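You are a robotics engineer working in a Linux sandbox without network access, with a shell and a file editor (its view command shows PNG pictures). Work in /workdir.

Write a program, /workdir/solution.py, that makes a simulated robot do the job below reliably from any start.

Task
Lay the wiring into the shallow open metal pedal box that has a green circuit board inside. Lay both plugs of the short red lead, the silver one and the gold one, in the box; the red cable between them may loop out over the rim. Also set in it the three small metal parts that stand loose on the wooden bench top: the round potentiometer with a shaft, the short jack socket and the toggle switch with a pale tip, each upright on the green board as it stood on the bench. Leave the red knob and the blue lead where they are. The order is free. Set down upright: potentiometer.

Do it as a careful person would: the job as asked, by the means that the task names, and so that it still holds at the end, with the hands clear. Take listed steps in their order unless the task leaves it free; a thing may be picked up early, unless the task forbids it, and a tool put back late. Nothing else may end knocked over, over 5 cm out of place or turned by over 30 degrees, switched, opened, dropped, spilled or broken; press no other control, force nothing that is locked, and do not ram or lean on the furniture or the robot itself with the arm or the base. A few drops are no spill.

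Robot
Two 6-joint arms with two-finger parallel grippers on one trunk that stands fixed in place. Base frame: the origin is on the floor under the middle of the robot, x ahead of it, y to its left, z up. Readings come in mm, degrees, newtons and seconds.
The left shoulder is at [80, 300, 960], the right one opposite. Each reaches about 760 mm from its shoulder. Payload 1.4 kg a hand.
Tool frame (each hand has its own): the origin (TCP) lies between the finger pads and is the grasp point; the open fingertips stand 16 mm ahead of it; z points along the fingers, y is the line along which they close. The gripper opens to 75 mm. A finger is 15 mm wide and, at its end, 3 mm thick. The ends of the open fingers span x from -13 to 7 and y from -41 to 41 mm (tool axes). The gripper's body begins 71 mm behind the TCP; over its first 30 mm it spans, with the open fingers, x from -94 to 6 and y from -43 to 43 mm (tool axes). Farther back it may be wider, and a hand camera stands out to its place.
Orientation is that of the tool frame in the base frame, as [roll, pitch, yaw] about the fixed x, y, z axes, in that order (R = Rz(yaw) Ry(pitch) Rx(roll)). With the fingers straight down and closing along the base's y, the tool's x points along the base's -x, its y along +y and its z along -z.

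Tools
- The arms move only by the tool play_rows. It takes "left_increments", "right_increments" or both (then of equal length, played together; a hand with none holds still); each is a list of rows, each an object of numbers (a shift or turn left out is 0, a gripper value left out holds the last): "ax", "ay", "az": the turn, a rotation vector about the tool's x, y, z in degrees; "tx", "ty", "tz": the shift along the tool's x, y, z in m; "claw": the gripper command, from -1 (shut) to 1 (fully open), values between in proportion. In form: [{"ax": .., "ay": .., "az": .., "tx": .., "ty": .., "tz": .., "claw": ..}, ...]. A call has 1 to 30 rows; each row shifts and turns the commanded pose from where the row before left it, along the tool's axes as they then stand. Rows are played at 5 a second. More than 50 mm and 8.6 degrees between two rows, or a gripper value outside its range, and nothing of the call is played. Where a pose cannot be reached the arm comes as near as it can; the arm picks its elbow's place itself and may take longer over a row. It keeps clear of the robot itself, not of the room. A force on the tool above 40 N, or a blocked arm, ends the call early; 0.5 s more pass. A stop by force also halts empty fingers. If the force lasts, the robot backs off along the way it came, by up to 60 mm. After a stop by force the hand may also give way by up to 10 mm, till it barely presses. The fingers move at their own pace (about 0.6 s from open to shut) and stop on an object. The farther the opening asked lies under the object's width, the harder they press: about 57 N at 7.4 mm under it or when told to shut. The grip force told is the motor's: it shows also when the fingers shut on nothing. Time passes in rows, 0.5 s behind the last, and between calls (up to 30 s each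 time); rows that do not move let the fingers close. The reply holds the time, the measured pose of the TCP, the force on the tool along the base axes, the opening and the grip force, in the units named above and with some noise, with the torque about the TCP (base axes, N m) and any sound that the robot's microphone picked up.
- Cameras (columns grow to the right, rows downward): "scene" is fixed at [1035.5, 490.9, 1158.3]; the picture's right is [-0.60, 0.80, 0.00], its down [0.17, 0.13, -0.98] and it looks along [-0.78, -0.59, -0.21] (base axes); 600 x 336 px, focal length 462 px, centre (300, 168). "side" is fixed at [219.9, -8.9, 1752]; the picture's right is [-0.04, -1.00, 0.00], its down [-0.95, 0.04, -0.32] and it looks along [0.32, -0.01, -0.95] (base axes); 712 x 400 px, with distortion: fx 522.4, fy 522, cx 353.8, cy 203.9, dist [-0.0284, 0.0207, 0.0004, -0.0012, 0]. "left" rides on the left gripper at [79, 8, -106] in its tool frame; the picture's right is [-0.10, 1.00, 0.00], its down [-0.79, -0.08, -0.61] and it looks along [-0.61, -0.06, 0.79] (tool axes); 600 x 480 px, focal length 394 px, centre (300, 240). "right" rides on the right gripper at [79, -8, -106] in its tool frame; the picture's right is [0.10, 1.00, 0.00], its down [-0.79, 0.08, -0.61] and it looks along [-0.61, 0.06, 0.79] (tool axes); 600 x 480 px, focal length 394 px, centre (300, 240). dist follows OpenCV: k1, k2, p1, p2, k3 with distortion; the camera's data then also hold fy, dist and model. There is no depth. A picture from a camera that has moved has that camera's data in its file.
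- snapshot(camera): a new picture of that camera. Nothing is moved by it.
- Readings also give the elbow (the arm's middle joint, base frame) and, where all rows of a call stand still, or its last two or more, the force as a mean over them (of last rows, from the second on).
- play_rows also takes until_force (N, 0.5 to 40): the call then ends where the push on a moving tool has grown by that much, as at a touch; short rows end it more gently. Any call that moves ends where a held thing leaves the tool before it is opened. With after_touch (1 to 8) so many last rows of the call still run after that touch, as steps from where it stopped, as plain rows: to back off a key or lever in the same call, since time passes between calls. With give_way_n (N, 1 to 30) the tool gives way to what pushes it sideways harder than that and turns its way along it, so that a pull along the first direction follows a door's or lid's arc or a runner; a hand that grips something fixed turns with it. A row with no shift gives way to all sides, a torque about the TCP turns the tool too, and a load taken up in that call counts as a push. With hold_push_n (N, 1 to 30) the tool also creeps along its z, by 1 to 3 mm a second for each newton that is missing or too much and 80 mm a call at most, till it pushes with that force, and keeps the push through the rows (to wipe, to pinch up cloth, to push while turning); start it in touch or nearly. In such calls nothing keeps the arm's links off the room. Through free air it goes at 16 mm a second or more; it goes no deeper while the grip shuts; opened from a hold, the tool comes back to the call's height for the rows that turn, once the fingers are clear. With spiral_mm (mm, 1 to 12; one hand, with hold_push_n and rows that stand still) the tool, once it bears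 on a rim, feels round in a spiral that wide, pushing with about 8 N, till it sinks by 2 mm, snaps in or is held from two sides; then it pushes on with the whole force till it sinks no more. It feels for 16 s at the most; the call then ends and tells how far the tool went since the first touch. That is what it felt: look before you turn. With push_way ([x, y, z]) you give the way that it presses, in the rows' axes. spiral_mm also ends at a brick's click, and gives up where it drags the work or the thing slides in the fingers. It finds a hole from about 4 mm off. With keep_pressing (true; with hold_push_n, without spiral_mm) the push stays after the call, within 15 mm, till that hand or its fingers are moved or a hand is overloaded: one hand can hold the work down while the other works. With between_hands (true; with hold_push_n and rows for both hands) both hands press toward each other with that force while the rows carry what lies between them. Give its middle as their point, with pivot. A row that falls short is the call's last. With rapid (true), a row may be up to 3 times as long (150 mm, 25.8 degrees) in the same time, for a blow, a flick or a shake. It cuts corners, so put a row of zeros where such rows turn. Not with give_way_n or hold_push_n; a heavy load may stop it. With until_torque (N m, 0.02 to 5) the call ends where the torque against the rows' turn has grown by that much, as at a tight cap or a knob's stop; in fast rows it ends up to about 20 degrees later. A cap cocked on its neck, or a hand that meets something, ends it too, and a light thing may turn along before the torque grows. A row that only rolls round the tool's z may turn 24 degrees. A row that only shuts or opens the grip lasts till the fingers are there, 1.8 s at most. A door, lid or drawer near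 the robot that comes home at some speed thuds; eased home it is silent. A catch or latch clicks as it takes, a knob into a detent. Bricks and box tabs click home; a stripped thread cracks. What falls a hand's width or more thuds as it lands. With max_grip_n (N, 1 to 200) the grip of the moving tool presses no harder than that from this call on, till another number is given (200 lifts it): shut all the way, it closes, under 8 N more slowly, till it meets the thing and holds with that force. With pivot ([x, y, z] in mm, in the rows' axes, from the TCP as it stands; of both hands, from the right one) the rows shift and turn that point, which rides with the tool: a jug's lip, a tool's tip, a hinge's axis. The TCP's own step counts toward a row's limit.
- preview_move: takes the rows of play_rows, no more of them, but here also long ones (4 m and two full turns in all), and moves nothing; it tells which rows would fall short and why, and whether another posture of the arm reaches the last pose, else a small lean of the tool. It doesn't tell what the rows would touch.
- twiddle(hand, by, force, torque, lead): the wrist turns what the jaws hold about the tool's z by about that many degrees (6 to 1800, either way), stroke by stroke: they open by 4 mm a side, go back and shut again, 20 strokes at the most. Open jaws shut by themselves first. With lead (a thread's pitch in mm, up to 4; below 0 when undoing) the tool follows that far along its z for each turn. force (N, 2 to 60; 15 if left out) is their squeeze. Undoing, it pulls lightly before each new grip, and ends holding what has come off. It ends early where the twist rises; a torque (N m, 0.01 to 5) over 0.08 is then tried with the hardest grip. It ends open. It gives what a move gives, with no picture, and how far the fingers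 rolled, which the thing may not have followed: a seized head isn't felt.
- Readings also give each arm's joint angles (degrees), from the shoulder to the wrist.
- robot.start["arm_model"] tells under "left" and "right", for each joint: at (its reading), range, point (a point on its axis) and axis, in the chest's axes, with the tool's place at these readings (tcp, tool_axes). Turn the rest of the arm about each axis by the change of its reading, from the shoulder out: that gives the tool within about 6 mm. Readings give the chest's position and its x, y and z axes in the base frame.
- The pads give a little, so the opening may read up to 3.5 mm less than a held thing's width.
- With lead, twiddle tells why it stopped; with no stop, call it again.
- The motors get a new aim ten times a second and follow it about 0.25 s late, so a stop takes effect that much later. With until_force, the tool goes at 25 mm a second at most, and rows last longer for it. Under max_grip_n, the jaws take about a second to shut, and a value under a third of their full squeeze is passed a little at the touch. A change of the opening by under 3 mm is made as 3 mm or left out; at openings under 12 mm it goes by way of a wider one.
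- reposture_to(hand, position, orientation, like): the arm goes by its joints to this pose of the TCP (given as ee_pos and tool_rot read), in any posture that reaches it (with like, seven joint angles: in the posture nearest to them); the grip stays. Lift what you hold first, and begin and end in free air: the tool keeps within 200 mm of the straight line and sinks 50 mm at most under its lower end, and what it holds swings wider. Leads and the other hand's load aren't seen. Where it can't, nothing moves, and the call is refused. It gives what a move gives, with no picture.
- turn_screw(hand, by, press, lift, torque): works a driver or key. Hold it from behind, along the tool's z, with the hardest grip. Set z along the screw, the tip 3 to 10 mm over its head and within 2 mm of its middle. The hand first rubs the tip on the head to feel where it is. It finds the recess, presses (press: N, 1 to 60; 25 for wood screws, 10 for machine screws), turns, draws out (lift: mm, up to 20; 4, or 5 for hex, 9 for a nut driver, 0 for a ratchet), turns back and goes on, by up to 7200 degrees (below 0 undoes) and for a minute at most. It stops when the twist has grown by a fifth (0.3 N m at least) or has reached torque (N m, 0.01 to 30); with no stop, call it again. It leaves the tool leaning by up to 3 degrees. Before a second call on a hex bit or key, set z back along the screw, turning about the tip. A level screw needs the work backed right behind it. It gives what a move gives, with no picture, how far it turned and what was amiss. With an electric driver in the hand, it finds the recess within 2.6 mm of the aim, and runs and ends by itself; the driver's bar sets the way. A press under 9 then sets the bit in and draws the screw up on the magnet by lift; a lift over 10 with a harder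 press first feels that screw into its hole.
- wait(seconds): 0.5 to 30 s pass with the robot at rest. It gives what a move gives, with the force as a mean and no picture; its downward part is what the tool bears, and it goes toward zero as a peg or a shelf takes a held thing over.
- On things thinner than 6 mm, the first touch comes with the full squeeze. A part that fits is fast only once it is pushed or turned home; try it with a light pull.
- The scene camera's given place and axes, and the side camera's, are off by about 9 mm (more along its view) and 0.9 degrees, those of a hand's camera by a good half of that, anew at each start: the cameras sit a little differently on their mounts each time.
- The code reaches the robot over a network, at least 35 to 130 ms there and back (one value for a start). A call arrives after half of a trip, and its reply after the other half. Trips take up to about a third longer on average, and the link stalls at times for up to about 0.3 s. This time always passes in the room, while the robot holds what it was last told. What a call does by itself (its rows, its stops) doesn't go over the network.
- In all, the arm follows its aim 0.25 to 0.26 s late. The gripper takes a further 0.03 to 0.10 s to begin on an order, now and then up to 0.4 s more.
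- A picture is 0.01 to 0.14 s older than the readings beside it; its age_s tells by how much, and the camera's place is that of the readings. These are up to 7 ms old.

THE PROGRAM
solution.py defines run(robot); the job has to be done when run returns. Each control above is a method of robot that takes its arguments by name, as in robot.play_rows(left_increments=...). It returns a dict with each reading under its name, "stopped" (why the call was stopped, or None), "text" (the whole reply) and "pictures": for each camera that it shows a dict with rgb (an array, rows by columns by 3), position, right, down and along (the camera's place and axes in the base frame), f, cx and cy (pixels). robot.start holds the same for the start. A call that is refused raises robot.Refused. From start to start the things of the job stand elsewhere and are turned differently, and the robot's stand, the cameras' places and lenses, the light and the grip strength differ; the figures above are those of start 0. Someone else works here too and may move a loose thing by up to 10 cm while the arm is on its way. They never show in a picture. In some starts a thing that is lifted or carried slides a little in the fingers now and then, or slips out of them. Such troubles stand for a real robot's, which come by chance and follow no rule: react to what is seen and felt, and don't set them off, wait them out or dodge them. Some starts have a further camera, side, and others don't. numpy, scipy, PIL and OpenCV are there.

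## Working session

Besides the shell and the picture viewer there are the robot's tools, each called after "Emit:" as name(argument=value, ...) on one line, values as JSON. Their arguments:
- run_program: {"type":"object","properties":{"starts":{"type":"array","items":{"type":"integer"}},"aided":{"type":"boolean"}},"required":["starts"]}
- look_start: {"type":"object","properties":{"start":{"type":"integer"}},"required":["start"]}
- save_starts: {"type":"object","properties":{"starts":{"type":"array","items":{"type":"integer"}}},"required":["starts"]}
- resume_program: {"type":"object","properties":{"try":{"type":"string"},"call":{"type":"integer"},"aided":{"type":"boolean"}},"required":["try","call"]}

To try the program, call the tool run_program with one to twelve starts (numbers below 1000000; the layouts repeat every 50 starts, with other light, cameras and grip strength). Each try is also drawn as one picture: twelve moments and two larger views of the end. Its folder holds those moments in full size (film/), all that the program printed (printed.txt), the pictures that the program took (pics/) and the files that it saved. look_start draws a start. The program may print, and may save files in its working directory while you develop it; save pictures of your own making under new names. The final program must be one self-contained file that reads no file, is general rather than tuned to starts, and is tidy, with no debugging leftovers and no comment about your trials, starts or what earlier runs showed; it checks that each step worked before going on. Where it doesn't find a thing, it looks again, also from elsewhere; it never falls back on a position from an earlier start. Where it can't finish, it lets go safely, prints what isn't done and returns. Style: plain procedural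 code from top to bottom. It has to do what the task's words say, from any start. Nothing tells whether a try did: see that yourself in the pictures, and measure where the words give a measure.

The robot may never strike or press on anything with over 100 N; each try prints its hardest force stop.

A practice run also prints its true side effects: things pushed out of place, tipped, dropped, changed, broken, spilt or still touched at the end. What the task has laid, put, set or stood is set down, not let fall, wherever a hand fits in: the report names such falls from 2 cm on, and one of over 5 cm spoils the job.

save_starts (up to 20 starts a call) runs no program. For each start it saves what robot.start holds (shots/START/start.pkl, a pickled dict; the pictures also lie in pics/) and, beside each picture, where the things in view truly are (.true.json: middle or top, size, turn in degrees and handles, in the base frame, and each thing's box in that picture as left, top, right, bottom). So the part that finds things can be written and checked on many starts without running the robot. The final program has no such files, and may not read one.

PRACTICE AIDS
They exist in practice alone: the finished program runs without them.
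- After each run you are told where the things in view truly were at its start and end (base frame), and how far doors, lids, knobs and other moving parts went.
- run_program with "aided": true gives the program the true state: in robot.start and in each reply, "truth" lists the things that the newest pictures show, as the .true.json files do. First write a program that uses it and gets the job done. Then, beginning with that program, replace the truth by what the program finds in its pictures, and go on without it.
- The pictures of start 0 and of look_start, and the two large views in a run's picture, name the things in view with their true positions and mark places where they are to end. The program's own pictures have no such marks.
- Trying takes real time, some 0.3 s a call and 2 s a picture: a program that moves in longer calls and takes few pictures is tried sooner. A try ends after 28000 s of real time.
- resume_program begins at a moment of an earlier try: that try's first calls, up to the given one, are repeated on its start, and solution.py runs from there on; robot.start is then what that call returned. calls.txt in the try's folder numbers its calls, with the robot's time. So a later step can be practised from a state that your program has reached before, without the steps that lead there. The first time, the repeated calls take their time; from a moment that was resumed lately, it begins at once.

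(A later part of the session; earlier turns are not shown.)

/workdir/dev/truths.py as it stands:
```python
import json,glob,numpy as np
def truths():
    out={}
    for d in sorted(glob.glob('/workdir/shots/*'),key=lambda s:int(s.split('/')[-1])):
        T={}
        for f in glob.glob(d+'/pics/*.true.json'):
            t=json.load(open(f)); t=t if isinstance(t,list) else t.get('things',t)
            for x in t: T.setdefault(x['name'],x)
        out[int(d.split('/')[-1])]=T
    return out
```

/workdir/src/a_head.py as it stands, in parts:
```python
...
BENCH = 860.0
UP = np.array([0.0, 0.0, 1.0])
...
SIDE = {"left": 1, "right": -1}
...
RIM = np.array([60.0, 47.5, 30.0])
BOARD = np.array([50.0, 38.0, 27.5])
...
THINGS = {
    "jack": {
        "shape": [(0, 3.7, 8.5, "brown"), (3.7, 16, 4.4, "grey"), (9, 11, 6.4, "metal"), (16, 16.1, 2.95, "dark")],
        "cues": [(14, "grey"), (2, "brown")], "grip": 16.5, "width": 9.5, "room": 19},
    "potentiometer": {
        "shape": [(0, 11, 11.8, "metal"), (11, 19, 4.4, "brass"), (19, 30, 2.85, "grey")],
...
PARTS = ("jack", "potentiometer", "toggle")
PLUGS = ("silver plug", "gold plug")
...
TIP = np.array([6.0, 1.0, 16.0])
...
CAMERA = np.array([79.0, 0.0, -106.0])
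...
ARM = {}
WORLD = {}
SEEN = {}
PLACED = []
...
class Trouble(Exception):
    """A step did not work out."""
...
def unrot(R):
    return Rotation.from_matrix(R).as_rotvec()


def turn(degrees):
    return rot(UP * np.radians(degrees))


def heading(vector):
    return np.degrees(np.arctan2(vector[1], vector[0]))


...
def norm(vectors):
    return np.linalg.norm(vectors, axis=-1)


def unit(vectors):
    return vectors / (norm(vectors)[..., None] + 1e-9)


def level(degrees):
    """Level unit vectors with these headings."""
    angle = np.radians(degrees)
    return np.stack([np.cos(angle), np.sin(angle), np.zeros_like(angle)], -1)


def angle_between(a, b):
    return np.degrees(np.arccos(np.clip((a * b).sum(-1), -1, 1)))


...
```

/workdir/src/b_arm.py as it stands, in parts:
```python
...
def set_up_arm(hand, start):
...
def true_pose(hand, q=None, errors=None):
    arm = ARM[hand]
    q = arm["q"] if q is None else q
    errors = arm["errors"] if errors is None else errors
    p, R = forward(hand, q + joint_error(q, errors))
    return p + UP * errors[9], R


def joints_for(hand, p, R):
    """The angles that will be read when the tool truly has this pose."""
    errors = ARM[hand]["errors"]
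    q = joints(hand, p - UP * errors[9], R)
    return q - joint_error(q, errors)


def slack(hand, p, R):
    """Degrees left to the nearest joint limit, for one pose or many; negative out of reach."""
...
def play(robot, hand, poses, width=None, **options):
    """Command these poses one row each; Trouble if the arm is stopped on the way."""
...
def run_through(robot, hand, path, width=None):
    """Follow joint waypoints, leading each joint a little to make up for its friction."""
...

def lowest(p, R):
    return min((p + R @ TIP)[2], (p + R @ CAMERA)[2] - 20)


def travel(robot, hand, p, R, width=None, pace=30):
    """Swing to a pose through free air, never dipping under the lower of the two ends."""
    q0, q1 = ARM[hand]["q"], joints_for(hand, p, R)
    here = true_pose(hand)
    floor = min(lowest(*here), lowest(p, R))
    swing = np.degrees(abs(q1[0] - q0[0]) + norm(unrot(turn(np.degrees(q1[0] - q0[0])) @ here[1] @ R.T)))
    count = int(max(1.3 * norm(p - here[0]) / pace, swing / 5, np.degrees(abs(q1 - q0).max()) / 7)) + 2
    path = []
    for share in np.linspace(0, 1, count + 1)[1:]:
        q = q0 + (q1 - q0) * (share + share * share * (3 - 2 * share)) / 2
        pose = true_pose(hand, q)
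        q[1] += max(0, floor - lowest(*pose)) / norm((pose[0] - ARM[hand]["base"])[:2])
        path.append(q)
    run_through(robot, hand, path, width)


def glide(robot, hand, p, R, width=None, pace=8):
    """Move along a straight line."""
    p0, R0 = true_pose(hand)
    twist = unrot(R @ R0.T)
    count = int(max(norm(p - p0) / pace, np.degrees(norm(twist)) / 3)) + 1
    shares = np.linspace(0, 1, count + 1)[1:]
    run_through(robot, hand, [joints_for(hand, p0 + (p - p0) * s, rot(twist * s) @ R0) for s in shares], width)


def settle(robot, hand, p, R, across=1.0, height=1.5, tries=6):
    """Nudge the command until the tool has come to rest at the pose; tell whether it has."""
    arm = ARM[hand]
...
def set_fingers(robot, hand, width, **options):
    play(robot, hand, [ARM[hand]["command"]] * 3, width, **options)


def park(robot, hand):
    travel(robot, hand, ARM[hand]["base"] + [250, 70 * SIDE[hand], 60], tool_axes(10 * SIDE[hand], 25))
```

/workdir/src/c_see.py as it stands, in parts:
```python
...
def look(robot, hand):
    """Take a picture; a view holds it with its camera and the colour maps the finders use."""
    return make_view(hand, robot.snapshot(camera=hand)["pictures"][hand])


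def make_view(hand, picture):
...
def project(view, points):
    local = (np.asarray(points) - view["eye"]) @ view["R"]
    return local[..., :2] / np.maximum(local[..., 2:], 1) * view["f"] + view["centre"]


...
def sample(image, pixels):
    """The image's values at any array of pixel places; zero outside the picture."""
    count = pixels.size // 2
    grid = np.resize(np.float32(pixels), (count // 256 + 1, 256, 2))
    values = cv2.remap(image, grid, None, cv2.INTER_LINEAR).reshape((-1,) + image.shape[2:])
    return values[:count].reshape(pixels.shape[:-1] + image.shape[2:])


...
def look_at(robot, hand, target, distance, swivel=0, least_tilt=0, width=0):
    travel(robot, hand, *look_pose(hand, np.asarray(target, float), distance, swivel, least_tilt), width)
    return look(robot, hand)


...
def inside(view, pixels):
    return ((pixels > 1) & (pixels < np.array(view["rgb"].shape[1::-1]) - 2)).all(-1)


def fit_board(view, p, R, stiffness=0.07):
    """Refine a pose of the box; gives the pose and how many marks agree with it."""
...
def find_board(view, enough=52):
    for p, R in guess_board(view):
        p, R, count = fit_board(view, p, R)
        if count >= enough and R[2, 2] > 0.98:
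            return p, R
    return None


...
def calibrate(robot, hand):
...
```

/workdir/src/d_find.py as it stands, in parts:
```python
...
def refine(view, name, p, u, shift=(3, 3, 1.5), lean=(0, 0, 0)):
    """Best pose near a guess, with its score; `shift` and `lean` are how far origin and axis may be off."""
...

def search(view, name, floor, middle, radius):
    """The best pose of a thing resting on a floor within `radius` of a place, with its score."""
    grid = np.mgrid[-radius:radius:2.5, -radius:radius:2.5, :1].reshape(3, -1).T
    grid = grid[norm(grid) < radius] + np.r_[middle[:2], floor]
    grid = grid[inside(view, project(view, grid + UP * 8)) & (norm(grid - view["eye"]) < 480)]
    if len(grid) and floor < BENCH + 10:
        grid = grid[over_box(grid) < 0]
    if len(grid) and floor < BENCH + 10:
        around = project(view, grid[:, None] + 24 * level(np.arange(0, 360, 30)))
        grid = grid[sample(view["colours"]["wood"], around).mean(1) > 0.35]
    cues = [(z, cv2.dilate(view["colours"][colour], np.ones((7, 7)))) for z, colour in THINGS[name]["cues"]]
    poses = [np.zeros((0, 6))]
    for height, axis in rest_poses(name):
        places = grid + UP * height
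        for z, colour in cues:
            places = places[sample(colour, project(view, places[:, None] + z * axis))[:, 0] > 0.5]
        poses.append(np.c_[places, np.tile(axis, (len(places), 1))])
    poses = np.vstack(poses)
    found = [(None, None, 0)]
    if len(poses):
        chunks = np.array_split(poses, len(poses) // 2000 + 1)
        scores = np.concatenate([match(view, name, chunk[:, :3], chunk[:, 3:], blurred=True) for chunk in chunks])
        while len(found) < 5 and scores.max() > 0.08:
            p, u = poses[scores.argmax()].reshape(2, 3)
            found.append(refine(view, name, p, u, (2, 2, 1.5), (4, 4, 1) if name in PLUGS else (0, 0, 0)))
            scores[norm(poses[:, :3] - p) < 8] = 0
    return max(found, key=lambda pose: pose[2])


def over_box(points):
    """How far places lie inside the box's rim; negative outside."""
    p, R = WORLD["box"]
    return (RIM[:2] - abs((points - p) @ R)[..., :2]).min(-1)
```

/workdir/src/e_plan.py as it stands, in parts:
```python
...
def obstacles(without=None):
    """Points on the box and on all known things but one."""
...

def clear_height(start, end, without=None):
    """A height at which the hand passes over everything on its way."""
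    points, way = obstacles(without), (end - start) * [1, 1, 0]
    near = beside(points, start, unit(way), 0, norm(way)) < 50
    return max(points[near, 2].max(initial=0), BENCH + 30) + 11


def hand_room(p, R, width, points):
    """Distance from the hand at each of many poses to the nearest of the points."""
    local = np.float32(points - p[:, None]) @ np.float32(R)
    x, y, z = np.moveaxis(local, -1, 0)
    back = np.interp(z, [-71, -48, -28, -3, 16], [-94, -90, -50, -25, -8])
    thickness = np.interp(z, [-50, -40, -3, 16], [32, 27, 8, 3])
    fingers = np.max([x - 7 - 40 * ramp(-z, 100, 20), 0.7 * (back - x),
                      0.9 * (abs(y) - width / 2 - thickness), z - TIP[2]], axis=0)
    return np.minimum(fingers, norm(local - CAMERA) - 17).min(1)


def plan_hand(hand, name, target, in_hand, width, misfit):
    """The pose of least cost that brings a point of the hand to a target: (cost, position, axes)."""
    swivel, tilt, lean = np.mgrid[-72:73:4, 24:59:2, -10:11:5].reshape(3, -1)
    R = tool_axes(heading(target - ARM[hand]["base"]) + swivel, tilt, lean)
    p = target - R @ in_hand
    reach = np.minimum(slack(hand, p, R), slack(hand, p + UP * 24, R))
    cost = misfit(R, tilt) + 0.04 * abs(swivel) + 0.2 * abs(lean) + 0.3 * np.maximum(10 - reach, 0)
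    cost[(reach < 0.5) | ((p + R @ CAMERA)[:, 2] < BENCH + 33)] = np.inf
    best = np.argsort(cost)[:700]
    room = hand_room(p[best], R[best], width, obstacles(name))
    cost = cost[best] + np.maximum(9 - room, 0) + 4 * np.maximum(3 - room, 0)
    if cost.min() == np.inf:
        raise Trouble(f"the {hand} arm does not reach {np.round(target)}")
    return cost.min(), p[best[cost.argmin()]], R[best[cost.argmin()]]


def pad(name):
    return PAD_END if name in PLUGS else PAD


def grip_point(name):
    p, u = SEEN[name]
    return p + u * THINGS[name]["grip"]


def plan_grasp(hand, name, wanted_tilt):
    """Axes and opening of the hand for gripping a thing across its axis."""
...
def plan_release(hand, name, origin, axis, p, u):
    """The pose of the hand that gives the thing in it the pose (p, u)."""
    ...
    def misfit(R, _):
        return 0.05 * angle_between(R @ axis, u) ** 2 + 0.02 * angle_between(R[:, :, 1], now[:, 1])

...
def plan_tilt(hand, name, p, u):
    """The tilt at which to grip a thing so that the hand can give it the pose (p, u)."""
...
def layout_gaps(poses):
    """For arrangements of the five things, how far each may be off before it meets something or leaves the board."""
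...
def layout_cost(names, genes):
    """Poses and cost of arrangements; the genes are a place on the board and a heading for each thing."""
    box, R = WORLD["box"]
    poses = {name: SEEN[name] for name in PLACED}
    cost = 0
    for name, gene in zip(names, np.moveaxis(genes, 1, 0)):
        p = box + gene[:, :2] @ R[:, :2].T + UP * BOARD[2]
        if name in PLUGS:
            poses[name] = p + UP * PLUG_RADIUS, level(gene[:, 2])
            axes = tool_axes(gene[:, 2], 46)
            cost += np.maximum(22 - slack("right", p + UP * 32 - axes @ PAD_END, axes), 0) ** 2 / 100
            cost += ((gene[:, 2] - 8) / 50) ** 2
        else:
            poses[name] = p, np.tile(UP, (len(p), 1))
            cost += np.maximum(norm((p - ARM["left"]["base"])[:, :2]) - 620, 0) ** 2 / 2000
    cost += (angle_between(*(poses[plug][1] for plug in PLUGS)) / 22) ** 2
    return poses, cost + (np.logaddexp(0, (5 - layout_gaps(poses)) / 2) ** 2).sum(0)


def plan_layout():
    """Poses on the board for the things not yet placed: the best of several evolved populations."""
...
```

```bash
cd /workdir && python - <<'E'
import re
s=open('src/b_arm.py').read()
old=s[s.index('def lowest(p, R):'):s.index('def glide(')]
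new='''def lowest(p, R):
    return np.minimum((p + R @ TIP)[..., 2], (p + R @ CAMERA)[..., 2] - 20)


def raised(hand, q, p, height):
    """Joint angles after the shoulder alone has lifted the tool from p by about this height."""
    return q + np.multiply.outer(height / norm((p - ARM[hand]["base"])[..., :2]), np.eye(6)[1])


def above(hand, p, R, height):
    return true_pose(hand, raised(hand, joints_for(hand, p, R), p, height))


def travel(robot, hand, p, R, width=None, pace=30):
    """Swing to a pose, never under the lower of the two ends and just over what is in the way."""
    direct = np.linspace(ARM[hand]["q"], joints_for(hand, p, R), 40)
    ps, Rs = map(np.array, zip(*[true_pose(hand, q) for q in direct]))
    lifts = lift_over(hand, ps, Rs, max(ARM[hand]["width"], width or 0))
    lifts = np.minimum(np.maximum.accumulate(lifts), np.maximum.accumulate(lifts[::-1])[::-1])
    lifts = (lifts - np.maximum(norm((ps[:, None] - ps)[..., :2]) - 8, 0)).max(1)
    lifts = np.maximum(lifts, lowest(ps, Rs)[[0, -1]].min() - lowest(ps, Rs))
    path = np.vstack([direct[0], raised(hand, direct, ps, lifts), direct[-1]])
    poses = [true_pose(hand, q) for q in path]
    times = np.cumsum([0] + [max(norm(p1 - p0) / pace, np.degrees(norm(unrot(R1 @ R0.T))) / 5, 1e-6)
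                             for (p0, R0), (p1, R1) in zip(poses, poses[1:])])
    shares = np.linspace(0, 1, int(1.25 * times[-1]) + 3)[1:]
    moments = times[-1] * (shares + shares ** 2 * (3 - 2 * shares)) / 2
    run_through(robot, hand, list(np.transpose([np.interp(moments, times, angles) for angles in path.T])), width)


'''
s=s.replace(old,new)
open('src/b_arm.py','w').write(s)

s=open('src/e_plan.py').read()
old=s[s.index('def clear_height('):s.index('def hand_room(')]
s=s.replace(old,'')
s=s.replace('''def plan_hand(''','''def distance_to(name, p, u, points):
    along = (points - p) @ u
    aside = norm(points - p - along[..., None] * u)
    return np.min([np.max([low - along, along - high, aside - radius], axis=0)
                   for low, high, radius, _ in THINGS[name]["shape"]], axis=0)


def lift_over(hand, p, R, width):
    """How far each of many poses has to rise for the hand and its load to clear the known things."""
    lifts, load = np.zeros(len(p)), ARM[hand]["load"]
    if "box" in WORLD and lowest(p, R).min() < BENCH + 120:
        points = obstacles(load and load[0])
        for lift in range(0, 100, 4):
            room = hand_room(p + UP * lift, R, width, points)
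            if load:
                room = np.minimum(room, distance_to(*load, (points - UP * lift - p[:, None]) @ R).min(1))
            lifts[room < 9] = lift + 4
    return lifts


def plan_hand(''')
s=s.replace("reach = np.minimum(slack(hand, p, R), slack(hand, p + UP * 24, R))","reach = slack(hand, p, R)")
s=s.replace("0.3 * np.maximum(10 - reach, 0)","0.3 * np.maximum(14 - reach, 0)").replace("(reach < 0.5)","(reach < 2)")
s=s.replace("return 0.05 * angle_between(R @ axis, u) ** 2 +","return (0.05 if name in PLUGS else 0.2) * angle_between(R @ axis, u) ** 2 +")
s=s.replace("((gene[:, 2] - 8) / 50) ** 2","((gene[:, 2] - 8) / 35) ** 2")
open('src/e_plan.py','w').write(s)

s=open('src/d_find.py').read()
old=s[s.index('def search('):s.index('    cues = [')]
new='''def search(view, name, middle, radius):
    """The best pose of a thing resting on the bench or the board near a place, with its score."""
    grid = np.mgrid[-radius:radius:2.5, -radius:radius:2.5, :1].reshape(3, -1).T
    grid = grid[norm(grid) < radius] + np.r_[middle[:2], BENCH]
    grid[over_box(grid) > 0, 2] += BOARD[2]
    around = project(view, grid[:, None] + 24 * level(np.arange(0, 360, 30)))
    likely = (sample(view["colours"]["wood"], around).mean(1) > 0.35) | (over_box(grid) > 0)
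    for other in set(SEEN) - {name}:
        likely &= norm(grid - SEEN[other][0]) > 12
    grid = grid[likely & inside(view, project(view, grid + UP * 8)) & (norm(grid - view["eye"]) < 480)]
'''
s=s.replace(old,new)
open('src/d_find.py','w').write(s)
E
cat > src/f_job.py <<'E'


# ---------------------------------------------------------------- looking for things

def locate(robot, hand, name, place):
    """Look closely around a place, from other sides if need be; tell whether the thing is there."""
    for swivel in (0, 25, -25):
        view = look_at(robot, hand, np.r_[place[:2], BENCH + 10], 200, swivel)
        p, u, score = search(view, name, place, 120)
        note('locate', name, swivel, p, u, round(score, 2), err(robot, name, p, u))
        if score > 0.42:
            SEEN[name] = p, u
            return True
        if score > 0.25:
            place = p
    return False


def find(robot, hand, names):
    """Find these things: where they were last seen, else by looking over the bench."""
    missing = [name for name in names if not (name in SEEN and locate(robot, hand, name, SEEN.pop(name)[0]))]
    for x, y in ((520, 170), (420, 200), (630, 200), (520, 320), (620, 20), (420, 20), (520, -120), (330, 120)):
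        if not missing:
            return
        place = np.array([x, y * SIDE[hand], BENCH])
        view = look_at(robot, hand, place, 300)
        for name, (p, _, score) in [(name, search(view, name, place, 220)) for name in missing]:
            note('survey', (x, y), name, p, round(score, 2), err(robot, name, p, _))
            if score > 0.25 and locate(robot, hand, name, p):
                missing.remove(name)
    if missing:
        raise Trouble(f"the {missing[0]} is not to be found")


def in_sight(view, point):
    """Whether the box leaves the camera's line to a point free."""
    ray = np.linspace(view["eye"], point, 40)
    return not ((over_box(ray) > 0) & (ray[:, 2] < BENCH + RIM[2] + 2)).any()


def track(robot, hand, name):
    """Measure a thing again from close by; gives how far off it was."""
    view, before = look(robot, hand), grip_point(name)
    p, u, score = refine(view, name, *SEEN[name], (3, 3, 2), (4, 4, 1) if name in PLUGS else (0, 0, 0))
    note('track', name, p - SEEN[name][0], round(score, 2), in_sight(view, SEEN[name][0] + UP * 4), err(robot, name, p, u))
    if score > 0.33:
        SEEN[name] = p, u
    elif in_sight(view, SEEN[name][0] + UP * 4):
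        raise Trouble(f"the {name} is no longer where it was")
    return norm(grip_point(name) - before)


def follow_box(view):
    """Take over the box's place from a view, moving what stands in it along; tell whether it shows."""
    p0, R0 = WORLD["box"]
    p, R, count = fit_board(view, p0, R0)
    note('box', count, p + R[:, 2] * BOARD[2] - p0 - UP * BOARD[2], np.degrees(unrot(R @ R0.T)))
    if count < 34:
        box = find_board(view, 38)
        if box is None:
            return False
        p, R = box
    WORLD["box"] = p, R = np.r_[(p + R[:, 2] * BOARD[2])[:2], BENCH], turn(heading(R[:, 0]))
    for name in PLACED:
        SEEN[name] = p + R @ R0.T @ (SEEN[name][0] - p0), R @ R0.T @ SEEN[name][1]
    return True


def is_in_place(name):
    p, u = SEEN[name]
    if name in PLUGS:
        return over_box(p + np.outer([-44, 18], u)).min() > 0
    return over_box(p) > 9 and u[2] > 0.95


def inspect_box(robot, hand):
    """Check that the box and all that was put in it are still there; what is not has to be done again."""
    unseen, box_seen = list(PLACED), False
    for swivel, distance in ((0, 200), (25, 200), (-25, 200), (0, 300)):
        view = look_at(robot, hand, WORLD["box"][0] + UP * BOARD[2], distance, swivel)
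        box_seen |= follow_box(view)
        for name in list(unseen):
            p, u, score = search(view, name, SEEN[name][0], 20)
            note('inspect', name, swivel, None if p is None else p - SEEN[name][0], round(score, 2), err(robot, name, p, u))
            if score > 0.38:
                SEEN[name] = p, u
                unseen.remove(name)
        if box_seen and not unseen:
            break
    PLACED[:] = [name for name in PLACED if name not in unseen and is_in_place(name)]


# ---------------------------------------------------------------- handling

def pick_up(robot, hand, name, tilt):
    for attempt in range(4):
        R, width = plan_grasp(hand, name, tilt)
        travel(robot, hand, *above(hand, grip_point(name) - R @ pad(name), R, 38), width, pace=20)
        if track(robot, hand, name) < 5:
            break
    else:
        raise Trouble(f"the {name} does not keep still")
    note('grasp', name, 'tilt', round(tilt), round(angle_between(R[:, 2], -UP)), 'az', round(heading(R[:, 2])), 'w', width)
    for attempt in range(3):
        p = grip_point(name) - R @ pad(name)
        glide(robot, hand, p, R, pace=5)
        settle(robot, hand, p, R, 1.5, 1.2)
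        note('at grasp', true_pose(hand)[0] - p)
        if track(robot, hand, name) < 2.5:
            break
    p, R = true_pose(hand)
    axis = unit((SEEN[name][1] @ R) * [1, 0, 1])
    origin = ((grip_point(name) - p) @ R) * [1, 0, 1] - axis * THINGS[name]["grip"]
    set_fingers(robot, hand, 0, max_grip_n=40 if name in PLUGS else 30)
    note('closed', ARM[hand]["width"])
    ARM[hand]["load"] = name, origin, axis
    check_grip(hand)
    glide(robot, hand, *above(hand, p, R, 14), pace=5)
    check_grip(hand)


def check_grip(hand):
    if ARM[hand]["width"] < 2:
        raise Trouble(f"the {ARM[hand]['load'][0]} is not in the fingers")


def measure_load(robot, hand):
    """See how the thing sits in the fingers; gives how far its ends were off."""
    check_grip(hand)
    name, origin, axis = ARM[hand]["load"]
    view = look(robot, hand)
    p, R = true_pose(hand, view["q"])
    for scale in (1, 3):
        seen, u, score = refine(view, name, p + R @ origin, R @ axis, np.full(3, 2 * scale), np.full(3, 4 * scale))
        note('load', name, scale, seen - p - R @ origin, u, round(angle_between(u, R @ axis)), round(score, 2), err(robot, name, seen, u))
        if score > 0.36:
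            ARM[hand]["load"] = name, (seen - p) @ R, u @ R
            break
    bp, bR, count = fit_board(view, *WORLD["box"])
    note('hover box', count, bp + bR[:, 2] * BOARD[2] - WORLD["box"][0] - UP * BOARD[2], np.degrees(unrot(bR @ WORLD["box"][1].T)))
    return norm(ARM[hand]["load"][1] - origin) + 0.5 * angle_between(ARM[hand]["load"][2], axis)


def touch_down(robot, hand):
    """Lower the hand until what it holds bears on something, then ease off."""
    arm = ARM[hand]
    for step in range(12):
        before, (p, R) = arm["read"][0][2], arm["command"]
        play(robot, hand, [(p - UP * 2, R), (p - UP * 4, R)])
        note('  down', round(before - arm["read"][0][2], 1), arm["command"][0] - arm["read"][0])
        if before - arm["read"][0][2] < 1 and arm["read"][0][2] - arm["command"][0][2] > 10:
            play(robot, hand, [(np.r_[p[:2], arm["read"][0][2] - 4], R)])
            return
    raise Trouble("there is nothing to set the load on")


def set_down(robot, hand, p, u):
    """Carry the load to a pose and let go of it there."""
    name = ARM[hand]["load"][0]
    for attempt in range(3):
        target, R = plan_release(hand, *ARM[hand]["load"], p, u)
        travel(robot, hand, *above(hand, target, R, 18), pace=12)
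        if measure_load(robot, hand) < 5:
            break
    target, R = plan_release(hand, *ARM[hand]["load"], p, u)
    note('release', name, 'tilt', round(angle_between(R[:, 2], -UP)), 'az', round(heading(R[:, 2])), 'miss', round(angle_between(R @ ARM[hand]["load"][2], u)))
    glide(robot, hand, target + UP * 5, R, pace=5)
    settle(robot, hand, target + UP * 5, R, 1.0, 3)
    note('at release', true_pose(hand)[0] - target)
    touch_down(robot, hand)
    note('touched', true_pose(hand)[0] - target)
    look(robot, hand)
    note('   truth', err(robot, name, p, u))
    if true_pose(hand)[0][2] > target[2] + 6:
        glide(robot, hand, *above(hand, target, R, 25), pace=5)
        raise Trouble(f"something is in the way of the {name}")
    SEEN[name] = p, u
    let_go(robot, hand)


def let_go(robot, hand):
    arm = ARM[hand]
    set_fingers(robot, hand, max(arm["width"] + 12, 16))
    arm["load"] = None
    glide(robot, hand, *above(hand, *true_pose(hand), 30), pace=5)


def recover(robot, hand):
    """After trouble, put back what is still held and lift the hand clear."""
    arm = ARM[hand]
    if arm["load"] and arm["width"] > 2:
        try:
            set_down(robot, hand, *SEEN[arm["load"][0]])
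        except Trouble:
            touch_down(robot, hand)
            let_go(robot, hand)
    else:
        arm["load"] = None
        glide(robot, hand, *above(hand, *true_pose(hand), 30), pace=6)


# ---------------------------------------------------------------- the job

def start_up(robot):
    for hand in SIDE:
        set_up_arm(hand, robot.start)
        make_view(hand, robot.start["pictures"][hand])
        p, R = true_pose(hand)
        glide(robot, hand, p + [-30, 0, 90], R, pace=25)
        park(robot, hand)
    calibrate(robot, "right")
    park(robot, "right")
    calibrate(robot, "left")


def put_in(robot, hand, name):
    kind = PARTS if name in PARTS else PLUGS
    find(robot, hand, [other for other in kind[::-1] if other == name or other not in SEEN])
    if not is_in_place(name):
        layout = plan_layout()
        note('layout', round(layout_gaps(layout | {other: SEEN[other] for other in PLACED}).min(), 1), layout[name][0], round(heading(layout[name][1])))
        pick_up(robot, hand, name, plan_tilt(hand, name, *layout[name]))
        set_down(robot, hand, *layout[name])
    PLACED.append(name)


def run(robot):
    start_up(robot)
    hand = "left"
    for attempt in range(12):
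        names = [name for name in THINGS if name not in PLACED]
        if not names:
            break
        if hand != ("left" if names[0] in PARTS else "right"):
            park(robot, hand)
            hand = "left" if names[0] in PARTS else "right"
        note('=====', names[0], robot.t, robot.n)
        try:
            put_in(robot, hand, names[0])
        except Trouble as trouble:
            print(trouble)
            note('TROUBLE', trouble)
            recover(robot, hand)
        inspect_box(robot, hand)
    park(robot, hand)
    for name in THINGS:
        if name not in PLACED:
            print("Not done:", name)
E
cat > dev/hooks.py <<'E'


# ---- dev hooks
import pickle, time, sys
LOG=[]
def note(*a):
    with open('notes.txt','a') as f: print('[%d]'%(len(LOG)-1),*[round(float(x),2) if isinstance(x,(float,np.floating)) else x for x in a],file=f)
np.set_printoptions(precision=1,suppress=True,linewidth=200)
NAMES={'jack':'spare jack','potentiometer':'potentiometer','toggle':'spare toggle','silver plug':'red lead silver plug','gold plug':'red lead gold plug'}
class Spy:
    def __init__(s,r): s.r=r; s.start=r.start; s.Refused=r.Refused; s.truth=r.start.get('truth'); s.n=0; s.t=0; s.box=None
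    def __getattr__(s,k):
        f=getattr(s.r,k)
        def g(**kw):
            r=f(**kw); s.n+=1; s.t=r.get('t',s.t)
            if k=='snapshot' and r.get('truth'):
                s.truth=r['truth']
                for t in s.truth:
                    if t['name']=='open pedal chassis': s.box=t
            if k=='snapshot' and kw['camera'] in ARM:
                h=kw['camera']; pic=dict(r['pictures'][h]); pic['png']=cv2.imencode('.png',pic.pop('rgb'))[1]
                fr=sys._getframe(1); tags=[]
                while fr and len(tags)<5: tags.append(fr.f_code.co_name); fr=fr.f_back
                LOG.append(dict(h=h,pic=pic,n=s.n,t=s.t,truth=r.get('truth'),box=s.box,arm={a:(list(b) if isinstance(b,list) else b) for a,b in ARM[h].items()},world=pickle.loads(pickle.dumps({a:b for a,b in WORLD.items() if a!='patterns'})),seen=dict(SEEN),placed=list(PLACED),tag=tags))
            if k=='play_rows':
                if 'sound' in r['text']: note('SOUND',[l for l in r['text'].split('\n') if 'sound' in l])
                if r['stopped']: note('STOPPED',s.n,r['stopped'])
            return r
        return g
def err(robot,name,p,u):
    T={t['name']:t for t in robot.truth or []}; t=T.get(NAMES[name]); b=robot.box
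    if t is None or b is None or p is None: return ''
    bp,R=WORLD['box']; c=bp+R@turn(-b['yaw'])@(np.array(t['centre'])-b['centre']+[0,0,20])
    mid=p+u*{'jack':8,'potentiometer':15,'toggle':20}.get(name,-12)
    return '| err %s tilt %s yaw %s'%(mid-c,t.get('tilt'),t.get('yaw'))
_run=run
def run(robot):
    robot=Spy(robot); t0=time.process_time()
    try: _run(robot)
    finally:
        note('END',robot.t,robot.n,'cpu',time.process_time()-t0,PLACED); pickle.dump(LOG,open('log.pkl','wb'))
E
cat > build.sh <<'E'
#!/bin/bash
cd /workdir; cat src/a_head.py src/b_arm.py src/c_see.py src/d_find.py src/e_plan.py src/f_job.py dev/hooks.py > solution.py; python -c "import ast;ast.parse(open('solution.py').read())" && echo built
E
chmod +x build.sh; ./build.sh; python - <<'E'
exec(open('/workdir/dev/truths.py').read())
T=truths()[0]
for k,v in T.items(): print(k,{a:b for a,b in v.items() if a!='name'})
E
```

```text
built
red lead silver plug {'centre': [513.0, -185.0, 867.0], 'size': [15.0, 15.0, 64.0], 'yaw': -90.0, 'tilt': 90, 'foot_top_z': [860.0, 875.0], 'box': [443, 183, 454, 227]}
open pedal chassis {'centre': [583.0, -31.0, 880.0], 'size': [120.0, 95.0, 40.0], 'yaw': -3.0, 'tilt': 0, 'foot_top_z': [860.0, 900.0], 'box': [335, 139, 389, 206]}
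red lead gold plug {'centre': [513.0, -245.0, 867.0], 'size': [15.0, 15.0, 64.0], 'yaw': 90.0, 'tilt': 90, 'foot_top_z': [860.0, 875.0], 'box': [476, 182, 486, 226]}
potentiometer {'centre': [492.0, 122.0, 875.0], 'size': [24.0, 24.0, 30.0], 'yaw': 36.0, 'tilt': 0, 'foot_top_z': [860.0, 890.0], 'box': [271, 215, 290, 233]}
spare jack {'centre': [530.0, 184.0, 868.0], 'size': [18.0, 17.0, 16.0], 'yaw': 136.0, 'tilt': 0, 'foot_top_z': [860.0, 876.0], 'box': [239, 202, 249, 212]}
spare toggle {'centre': [610.0, 49.0, 880.0], 'size': [18.0, 14.0, 40.0], 'yaw': -130.0, 'tilt': 0, 'foot_top_z': [860.0, 900.0], 'box': [312, 154, 324, 169]}
blue lead silver plug {'centre': [513.0, -325.0, 867.0], 'size': [15.0, 15.0, 64.0], 'yaw': -90.0, 'tilt': 90, 'foot_top_z': [860.0, 875.0], 'box': [519, 181, 529, 196]}
spare knob {'centre': [520.0, 230.0, 867.0], 'size': [25.0, 25.0, 15.0], 'yaw': 90.0, 'tilt': 0, 'foot_top_z': [860.0, 875.0], 'box': [212, 207, 226, 221]}
blue lead gold plug {'centre': [513.0, -385.0, 867.0], 'size': [15.0, 15.0, 64.0], 'yaw': 90.0, 'tilt': 90, 'foot_top_z': [860.0, 875.0]}
blue lead {'centre': [625.0, -349.0, 864.0], 'corners': [[555.0, -325.0, 867.0], [555.0, -385.0, 867.0], [662.0, -399.0, 863.0], [662.0, -297.0, 863.0]], 'top_z': 867.0, 'box': [495, 124, 558, 181]}
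red lead {'centre': [625.0, -209.0, 864.0], 'corners': [[555.0, -185.0, 867.0], [555.0, -245.0, 867.0], [659.0, -257.0, 863.0], [662.0, -158.0, 863.0]], 'top_z': 867.0, 'box': [422, 126, 485, 184]}
rechargeable battery {'centre': [550.0, -505.0, 889.0], 'size': [14.0, 14.0, 50.0], 'yaw': -90.0, 'tilt': 0, 'foot_top_z': [864.0, 914.0], 'box': [619, 167, 636, 182]}
battery holder {'centre': [550.0, -550.0, 871.0], 'size': [130.0, 40.0, 22.0], 'yaw': -90.0, 'tilt': 0, 'foot_top_z': [860.0, 882.0], 'box': [606, 166, 685, 192]}
```

Emit:
run_program(starts=[0], aided=true)

```text
start 0: the program ran to its end; ended at 280 s after 195 calls; force stops 0; side effects: none; picture: runs/013_start0/film.png
truly, at the start (base frame, mm): red lead silver plug middle [513.0, -185.0, 867.0], turned -90.0 degrees; open pedal chassis middle [583.0, -31.0, 880.0], turned -3.0 degrees; red lead gold plug middle [513.0, -245.0, 867.0], turned 90.0 degrees; potentiometer middle [492.0, 122.0, 875.0], turned 36.0 degrees; spare jack middle [530.0, 184.0, 868.0], turned 136.0 degrees; spare toggle middle [610.0, 49.0, 880.0], turned -130.0 degrees; blue lead silver plug middle [513.0, -325.0, 867.0], turned -90.0 degrees; spare knob middle [520.0, 230.0, 867.0], turned 90.0 degrees; blue lead gold plug middle [513.0, -385.0, 867.0], turned 90.0 degrees; blue lead middle [625.0, -349.0, 864.0]; red lead middle [625.0, -209.0, 864.0]; rechargeable battery middle [550.0, -505.0, 889.0], turned -90.0 degrees; rechargeable battery middle [550.0, -535.0, 889.0], turned -90.0 degrees; battery holder middle [550.0, -550.0, 871.0], turned -90.0 degrees; rechargeable battery middle [550.0, -565.0, 889.0], turned -90.0 degrees; rechargeable battery middle [550.0, -595.0, 889.0],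 turned -90.0 degrees
truly, at the end (base frame, mm): red lead silver plug middle [572.0, -38.0, 896.0], turned -171.0 degrees; open pedal chassis middle [583.0, -33.0, 880.0], turned -3.0 degrees; red lead gold plug middle [569.0, -63.0, 896.0], turned -144.0 degrees; potentiometer middle [555.0, -15.0, 903.0], turned 35.0 degrees; spare jack middle [585.0, -12.0, 896.0], turned 118.0 degrees; spare toggle middle [624.0, -11.0, 908.0], turned -148.0 degrees; blue lead gold plug middle [513.0, -385.0, 867.0], turned 90.0 degrees; blue lead silver plug middle [513.0, -325.0, 867.0], turned -90.0 degrees; spare knob middle [520.0, 230.0, 867.0], turned 90.0 degrees; rechargeable battery middle [550.0, -505.0, 889.0], turned -90.0 degrees; rechargeable battery middle [550.0, -535.0, 889.0], turned -90.0 degrees; battery holder middle [550.0, -550.0, 871.0], turned -90.0 degrees; rechargeable battery middle [550.0, -565.0, 889.0], turned -90.0 degrees; blue lead middle [625.0, -349.0, 864.0]; rechargeable battery middle [550.0, -595.0, 889.0], turned -90.0 degrees; guitar pickup middle [540.0, -720.0, 869.0], turned -100.0 degrees
truly, parts that move: tuner power switch turns from -12 (shut) to 12 (open) degrees: -12 at the start, -12 to -12 on the way, -12 at the end
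```

View /workdir/runs/013_start0/film.png

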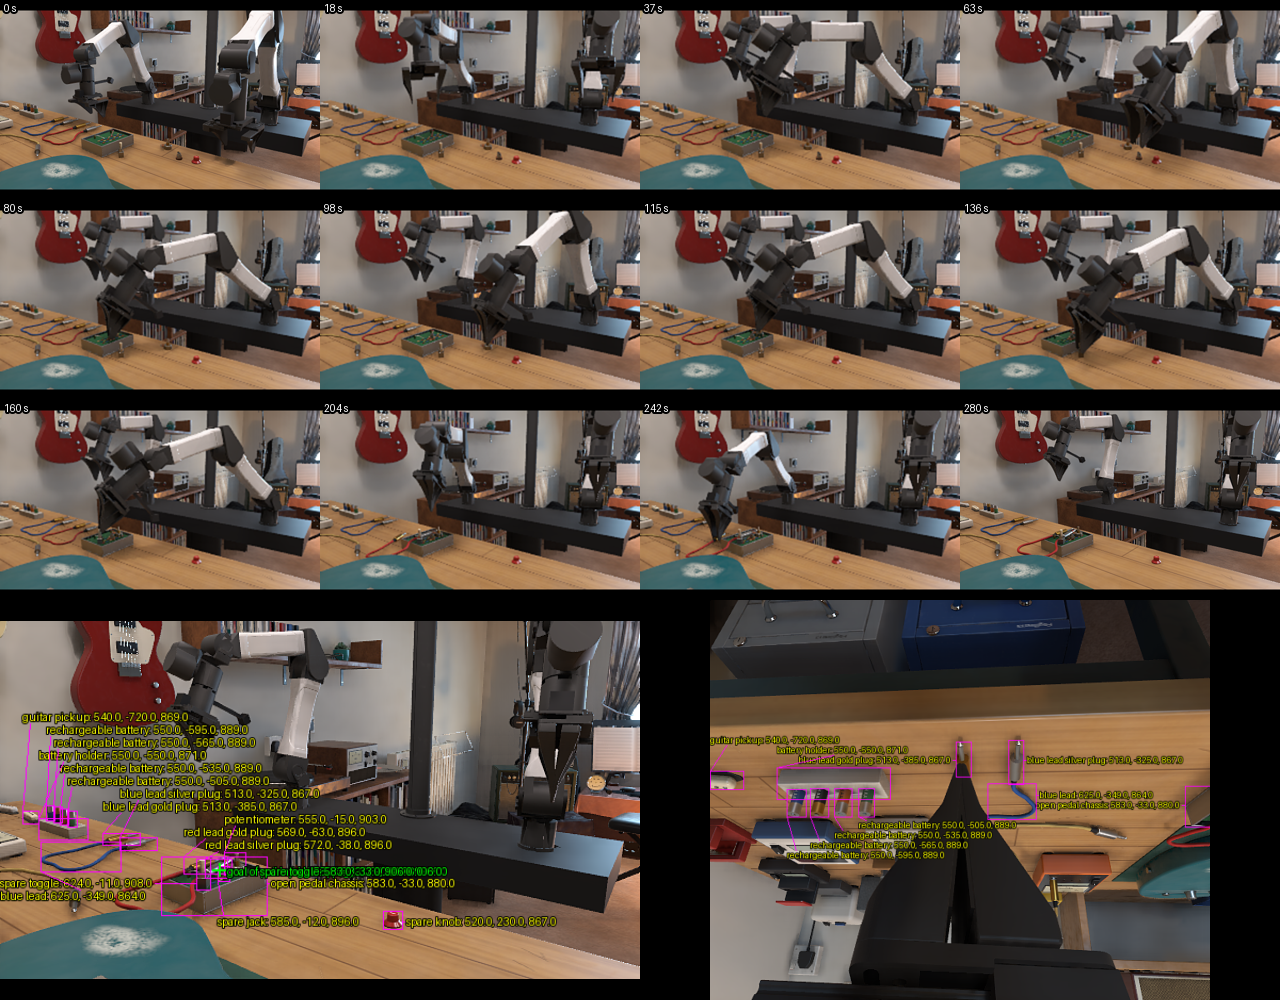

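```bash
cd /workdir; grep -v '  down' runs/013_start0/notes.txt
```

```text
[9] ===== jack 48.4 25
[10] survey (520, 170) toggle [605.5  51.2 859.7] 0.54 | err [-2.8  5.5 -0.3] tilt 0 yaw -130.0
[11] locate toggle 0 [611.4  44.  855.5] [0. 0. 1.] 0.73 | err [ 3.1 -1.7 -4.5] tilt 0 yaw -130.0
[11] survey (520, 170) potentiometer [489.7 124.2 859.3] 0.66 | err [-1.   4.8 -0.7] tilt 0 yaw 36.0
[12] locate potentiometer 0 [490.4 122.9 859.1] [0. 0. 1.] 0.72 | err [-0.4  3.5 -0.9] tilt 0 yaw 36.0
[12] survey (520, 170) jack [527.4 185.7 859.9] 0.72 | err [-1.7  4.6 -0.1] tilt 0 yaw 136.0
[13] locate jack 0 [527.6 185.5 859.5] [0. 0. 1.] 0.75 | err [-1.6  4.3 -0.5] tilt 0 yaw 136.0
[13] layout 5.8 [580.7 -10.6 887.5] 0
[14] track jack [ 0.5 -0.3  0.6] 0.74 True | err [-1.   4.   0.1] tilt 0 yaw 136.0
[14] grasp jack tilt 38 38 az -14 w 31.5
[14] at grasp [-0.7  0.5 -1.1]
[15] track jack [ 0.4  0.5 -1.4] 0.69 True | err [-0.6  4.6 -1.3] tilt 0 yaw 136.0
[15] closed 16.1
[16] load jack 1 [0.7 0.3 0.6] [-0. -0.  1.] 1 0.64 | err [-0.5  0.6 -0.9] tilt 2 yaw 119.0
[16] hover box 56 [-1.   0.6 -0.1] [-0.1  0.   0. ]
[16] release jack tilt 38 az -27 miss 1
[16] at release [-0.8 -0.   3.1]
[16] touched [ 0.9 -1.8 -0.1]
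[17]    truth | err [-2.2  3.5 -0.5] tilt 0 yaw 118.0
[18] box 63 [-1.1 -0.5  0.2] [ 0.   0.1 -0.1]
[18] inspect jack 0 [ 2.5 -3.5  0.2] 0.67 | err [ 0.3  0.  -0.3] tilt 0 yaw 118.0
[18] ===== potentiometer 86.1 52
[19] locate potentiometer 0 [490.3 122.7 858.5] [0. 0. 1.] 0.72 | err [ 0.3  3.5 -1.5] tilt 0 yaw 36.0
[19] layout 5.8 [548.6 -12.3 887.5] 0
[20] track potentiometer [ 0.1 -0.7  1.2] 0.71 True | err [ 0.5  2.9 -0.3] tilt 0 yaw 36.0
[20] grasp potentiometer tilt 36 36 az -22 w 28
[20] at grasp [-0.8  1.1  0.6]
[21] track potentiometer [-1.4 -0.7 -0.9] 0.7 True | err [-0.9  2.2 -1.1] tilt 0 yaw 36.0
[21] closed 4.8
[22] load potentiometer 1 [-0.3  0.4 -1.5] [ 0. -0.  1.] 3 0.58 | err [ 1.1 -0.6 -1.6] tilt 2 yaw 35.0
[22] hover box 46 [ 0.1  0.3 -0.5] [-0.  -0.1  0.2]
[22] release potentiometer tilt 40 az -33 miss 1
[22] at release [0.6 0.5 8.6]
[22] touched [ 5.1 -2.5  0. ]
[23]    truth | err [-3.3  5.1 -1.5] tilt 5 yaw 35.0
[24] box 51 [ 0.4  0.1 -0.6] [-0.   0.   0.2]
[24] inspect jack 0 [ 0.1 -0.2 -0.9] 0.7 | err [ 0.4 -0.1 -1.2] tilt 0 yaw 118.0
[24] inspect potentiometer 0 [ 4.2 -4.6 -1. ] 0.65 | err [ 0.9 -0.5 -1.5] tilt 0 yaw 35.0
[24] ===== toggle 123.3 82
[25] locate toggle 0 [610.6  48.  857.1] [0. 0. 1.] 0.72 | err [ 3.   2.7 -2.9] tilt 0 yaw -130.0
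[25] layout 5.7 [612.8 -13.3 887.5] 0
[26] track toggle [-1.1  0.8  3.4] 0.68 True | err [1.9 3.5 0.6] tilt 0 yaw -130.0
[26] grasp toggle tilt 44 44 az -25 w 29.5
[26] at grasp [ 0.7  0.5 -0.4]
[27] track toggle [-2.4  0.3 -1. ] 0.65 True | err [-0.5  3.8 -0.4] tilt 0 yaw -130.0
[27] at grasp [-0.4 -0.5  0.7]
[28] track toggle [ 0.4 -1.6  1. ] 0.66 True | err [-0.1  2.1  0.6] tilt 0 yaw -130.0
[28] closed 6.5
[29] load toggle 1 [-2.1  2.  -0.2] [ 0. -0.  1.] 5 0.38 | err [0.2 1.9 0.4] tilt 2 yaw -138.0
[29] hover box 28 [1.2 0.1 0.4] [-0.   0.2  0.2]
[30] load toggle 1 [-2.8  1.6  0.2] [ 0. -0.  1.] 2 0.45 | err [-2.5  2.6  1.8] tilt 5 yaw -139.0
[30] hover box 21 [-0.1  1.2  2.2] [-0.2 -0.2  0.1]
[30] release toggle tilt 50 az -30 miss 1
[30] at release [0.4 0.2 2.4]
[30] touched [ 2.6 -2.2  1. ]
[31]    truth | err [-6.5  5.4 -1.5] tilt 7 yaw -139.0
[32] box 43 [ 0.  -0.   0.6] [ 0.  -0.2  0.1]
[32] inspect jack 0 [ 0.6 -0.3  0.8] 0.69 | err [ 1.  -0.4 -0.4] tilt 0 yaw 118.0
[32] inspect potentiometer 0 [-0.3  0.4  1.3] 0.65 | err [ 0.6 -0.2 -0.2] tilt 0 yaw 35.0
[32] inspect toggle 0 [10.1 -7.7 -0.2] 0.68 | err [ 1.6 -0.3 -0.7] tilt 0 yaw -140.0
[32] ===== silver plug 167.2 119
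[33] survey (520, 170) gold plug [ 522.  -249.   864.3] 0.64 | err [ 0.6 -0.5 -2.7] tilt 90 yaw 90.0
[34] locate gold plug 0 [ 520.1 -251.4  866.8] [ 1. -0. -0.] 0.65 | err [-1.4 -2.9 -0.1] tilt 90 yaw 90.0
[34] survey (520, 170) silver plug [ 522.5 -188.5  863.7] 0.53 | err [ 0.9 -0.1 -3.2] tilt 90 yaw -90.0
[35] locate silver plug 0 [ 521.5 -188.4  864.9] [ 1. -0.  0.] 0.57 | err [-0.2 -0.  -2.2] tilt 90 yaw -90.0
[35] layout 1.7 [584.6 -42.3 895. ] -2
[36] track silver plug [1.9 0.5 2.6] 0.56 True | err [1.8 0.5 0.6] tilt 90 yaw -90.0
[36] grasp silver plug tilt 36 36 az 2 w 37
[36] at grasp [ 1.2 -0.4  1.1]
[37] track silver plug [-0.1 -0.1 -0.8] 0.42 True | err [ 1.6  0.4 -0.3] tilt 90 yaw -90.0
[37] closed 13.7
[38] load silver plug 1 [ 0.  -0.4 -0.5] [ 1. -0.  0.] 1 0.44 | err [ 1.4  1.  -0.1] tilt 87 yaw -116.0
[38] hover box 26 [1.1 1.  0. ] [ 0.1 -0.4 -0.1]
[38] release silver plug tilt 36 az 5 miss 1
[38] at release [-0.3 -0.9  4.6]
[38] touched [ 1.4  0.6 -0.1]
[39]    truth | err [ 1.4 -1.3 -1. ] tilt 90 yaw -87.0
[40] box 29 [ 1.3 -0.2  0.8] [ 0.2 -0.1 -0.2]
[40] inspect jack 0 [1.3 0.5 0.5] 0.51 | err [2.4 0.1 0.1] tilt 0 yaw 118.0
[40] inspect potentiometer 0 [ 1.3 -0.3  0.3] 0.55 | err [ 1.9 -0.4  0.2] tilt 0 yaw 35.0
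[40] inspect toggle 0 [ 2.4  0.9 -0. ] 0.64 | err [ 4.   0.6 -0.7] tilt 0 yaw -140.0
[40] inspect silver plug 0 [ 0.5  0.3 -0.1] 0.4 | err [ 1.9 -0.2 -0.2] tilt 90 yaw -90.0
[41] box 19 [-4.5 -0.7  1.9] [-1.8 -6.4 -5.9]
[42] box 46 [ 0.9  0.6 -0.1] [ 0.  -0.3 -0.2]
[42] ===== gold plug 213.1 150
[43] locate gold plug 0 None None 0 
[44] locate gold plug 25 None None 0 
[45] locate gold plug -25 None None 0 
[46] survey (520, 170) gold plug None 0 
[47] survey (420, 200) gold plug None 0 
[48] survey (630, 200) gold plug [ 603.8 -153.1  864. ] 0.7 | err [ 2.6 -3.1 -4.1] tilt 88 yaw -72.0
[49] locate gold plug 0 [ 604.1 -148.9  863.5] [0.9 0.4 0. ] 0.7 | err [ 2.9  1.1 -4.7] tilt 88 yaw -72.0
[49] layout -0.7 [579.2 -67.1 895. ] -3
[50] track gold plug [ 1.7 -1.   2.7] 0.67 True | err [ 4.5  0.2 -2.2] tilt 88 yaw -72.0
[50] grasp gold plug tilt 36 36 az 24 w 37
[50] at grasp [-0.8 -0.   0.3]
[51] track gold plug [ 0.2  0.5 -0.7] 0.48 True | err [ 4.8  0.6 -2.8] tilt 88 yaw -72.0
[51] closed 13.7
[52] load gold plug 1 [-2.  -0.1  0.8] [ 1.  -0.1  0. ] 1 0.46 | err [ 1.6  0.3 -0.6] tilt 89 yaw -102.0
[52] hover box 21 [-0.1  0.3  0. ] [-0.3 -0.2  0. ]
[52] release gold plug tilt 34 az 0 miss 4
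[52] at release [-0.7 -0.4  5.9]
[52] touched [1.5 0.1 0.5]
[53]    truth | err [ 1.4 -1.6 -2. ] tilt 90 yaw -89.0
[54] box 24 [-0.3 -0.5 -0.3] [-0.  -0.1  0.2]
[54] inspect jack 0 [-2.4 -0.4 -0.7] 0.49 | err [-0.  -1.3 -0.6] tilt 0 yaw 118.0
[54] inspect potentiometer 0 [-2.3 -0.6 -0.6] 0.53 | err [-0.4 -1.  -0.5] tilt 0 yaw 35.0
[54] inspect toggle 0 [-4.6  7.   0.1] 0.27 | err [-0.7 -0.4 -0.6] tilt 0 yaw -148.0
[54] inspect silver plug 0 [-0.9  6.5 -2.8] 0.49 | err [ 3.4  0.9 -4.1] tilt 90 yaw -171.0
[54] inspect gold plug 0 [ 3.6  3.3 -3.6] 0.68 | err [ 3.9  0.2 -4.7] tilt 90 yaw -144.0
[55] box 11 [-0.5 -1.6  1.1] [-0.   1.1  0.4]
[55] inspect toggle 25 [-4.5  6.2  0.4] 0.59 | err [-0.6 -1.2 -0.3] tilt 0 yaw -148.0
[56] box 33 [-0.3 -1.2  0.1] [-0.1  0.1  0.3]
[57] box 29 [-0.4 -3.   1.1] [0.3 0.1 0.2]
[57] END 279.4 195 cpu 30.41 ['jack', 'potentiometer', 'toggle', 'silver plug', 'gold plug']
```

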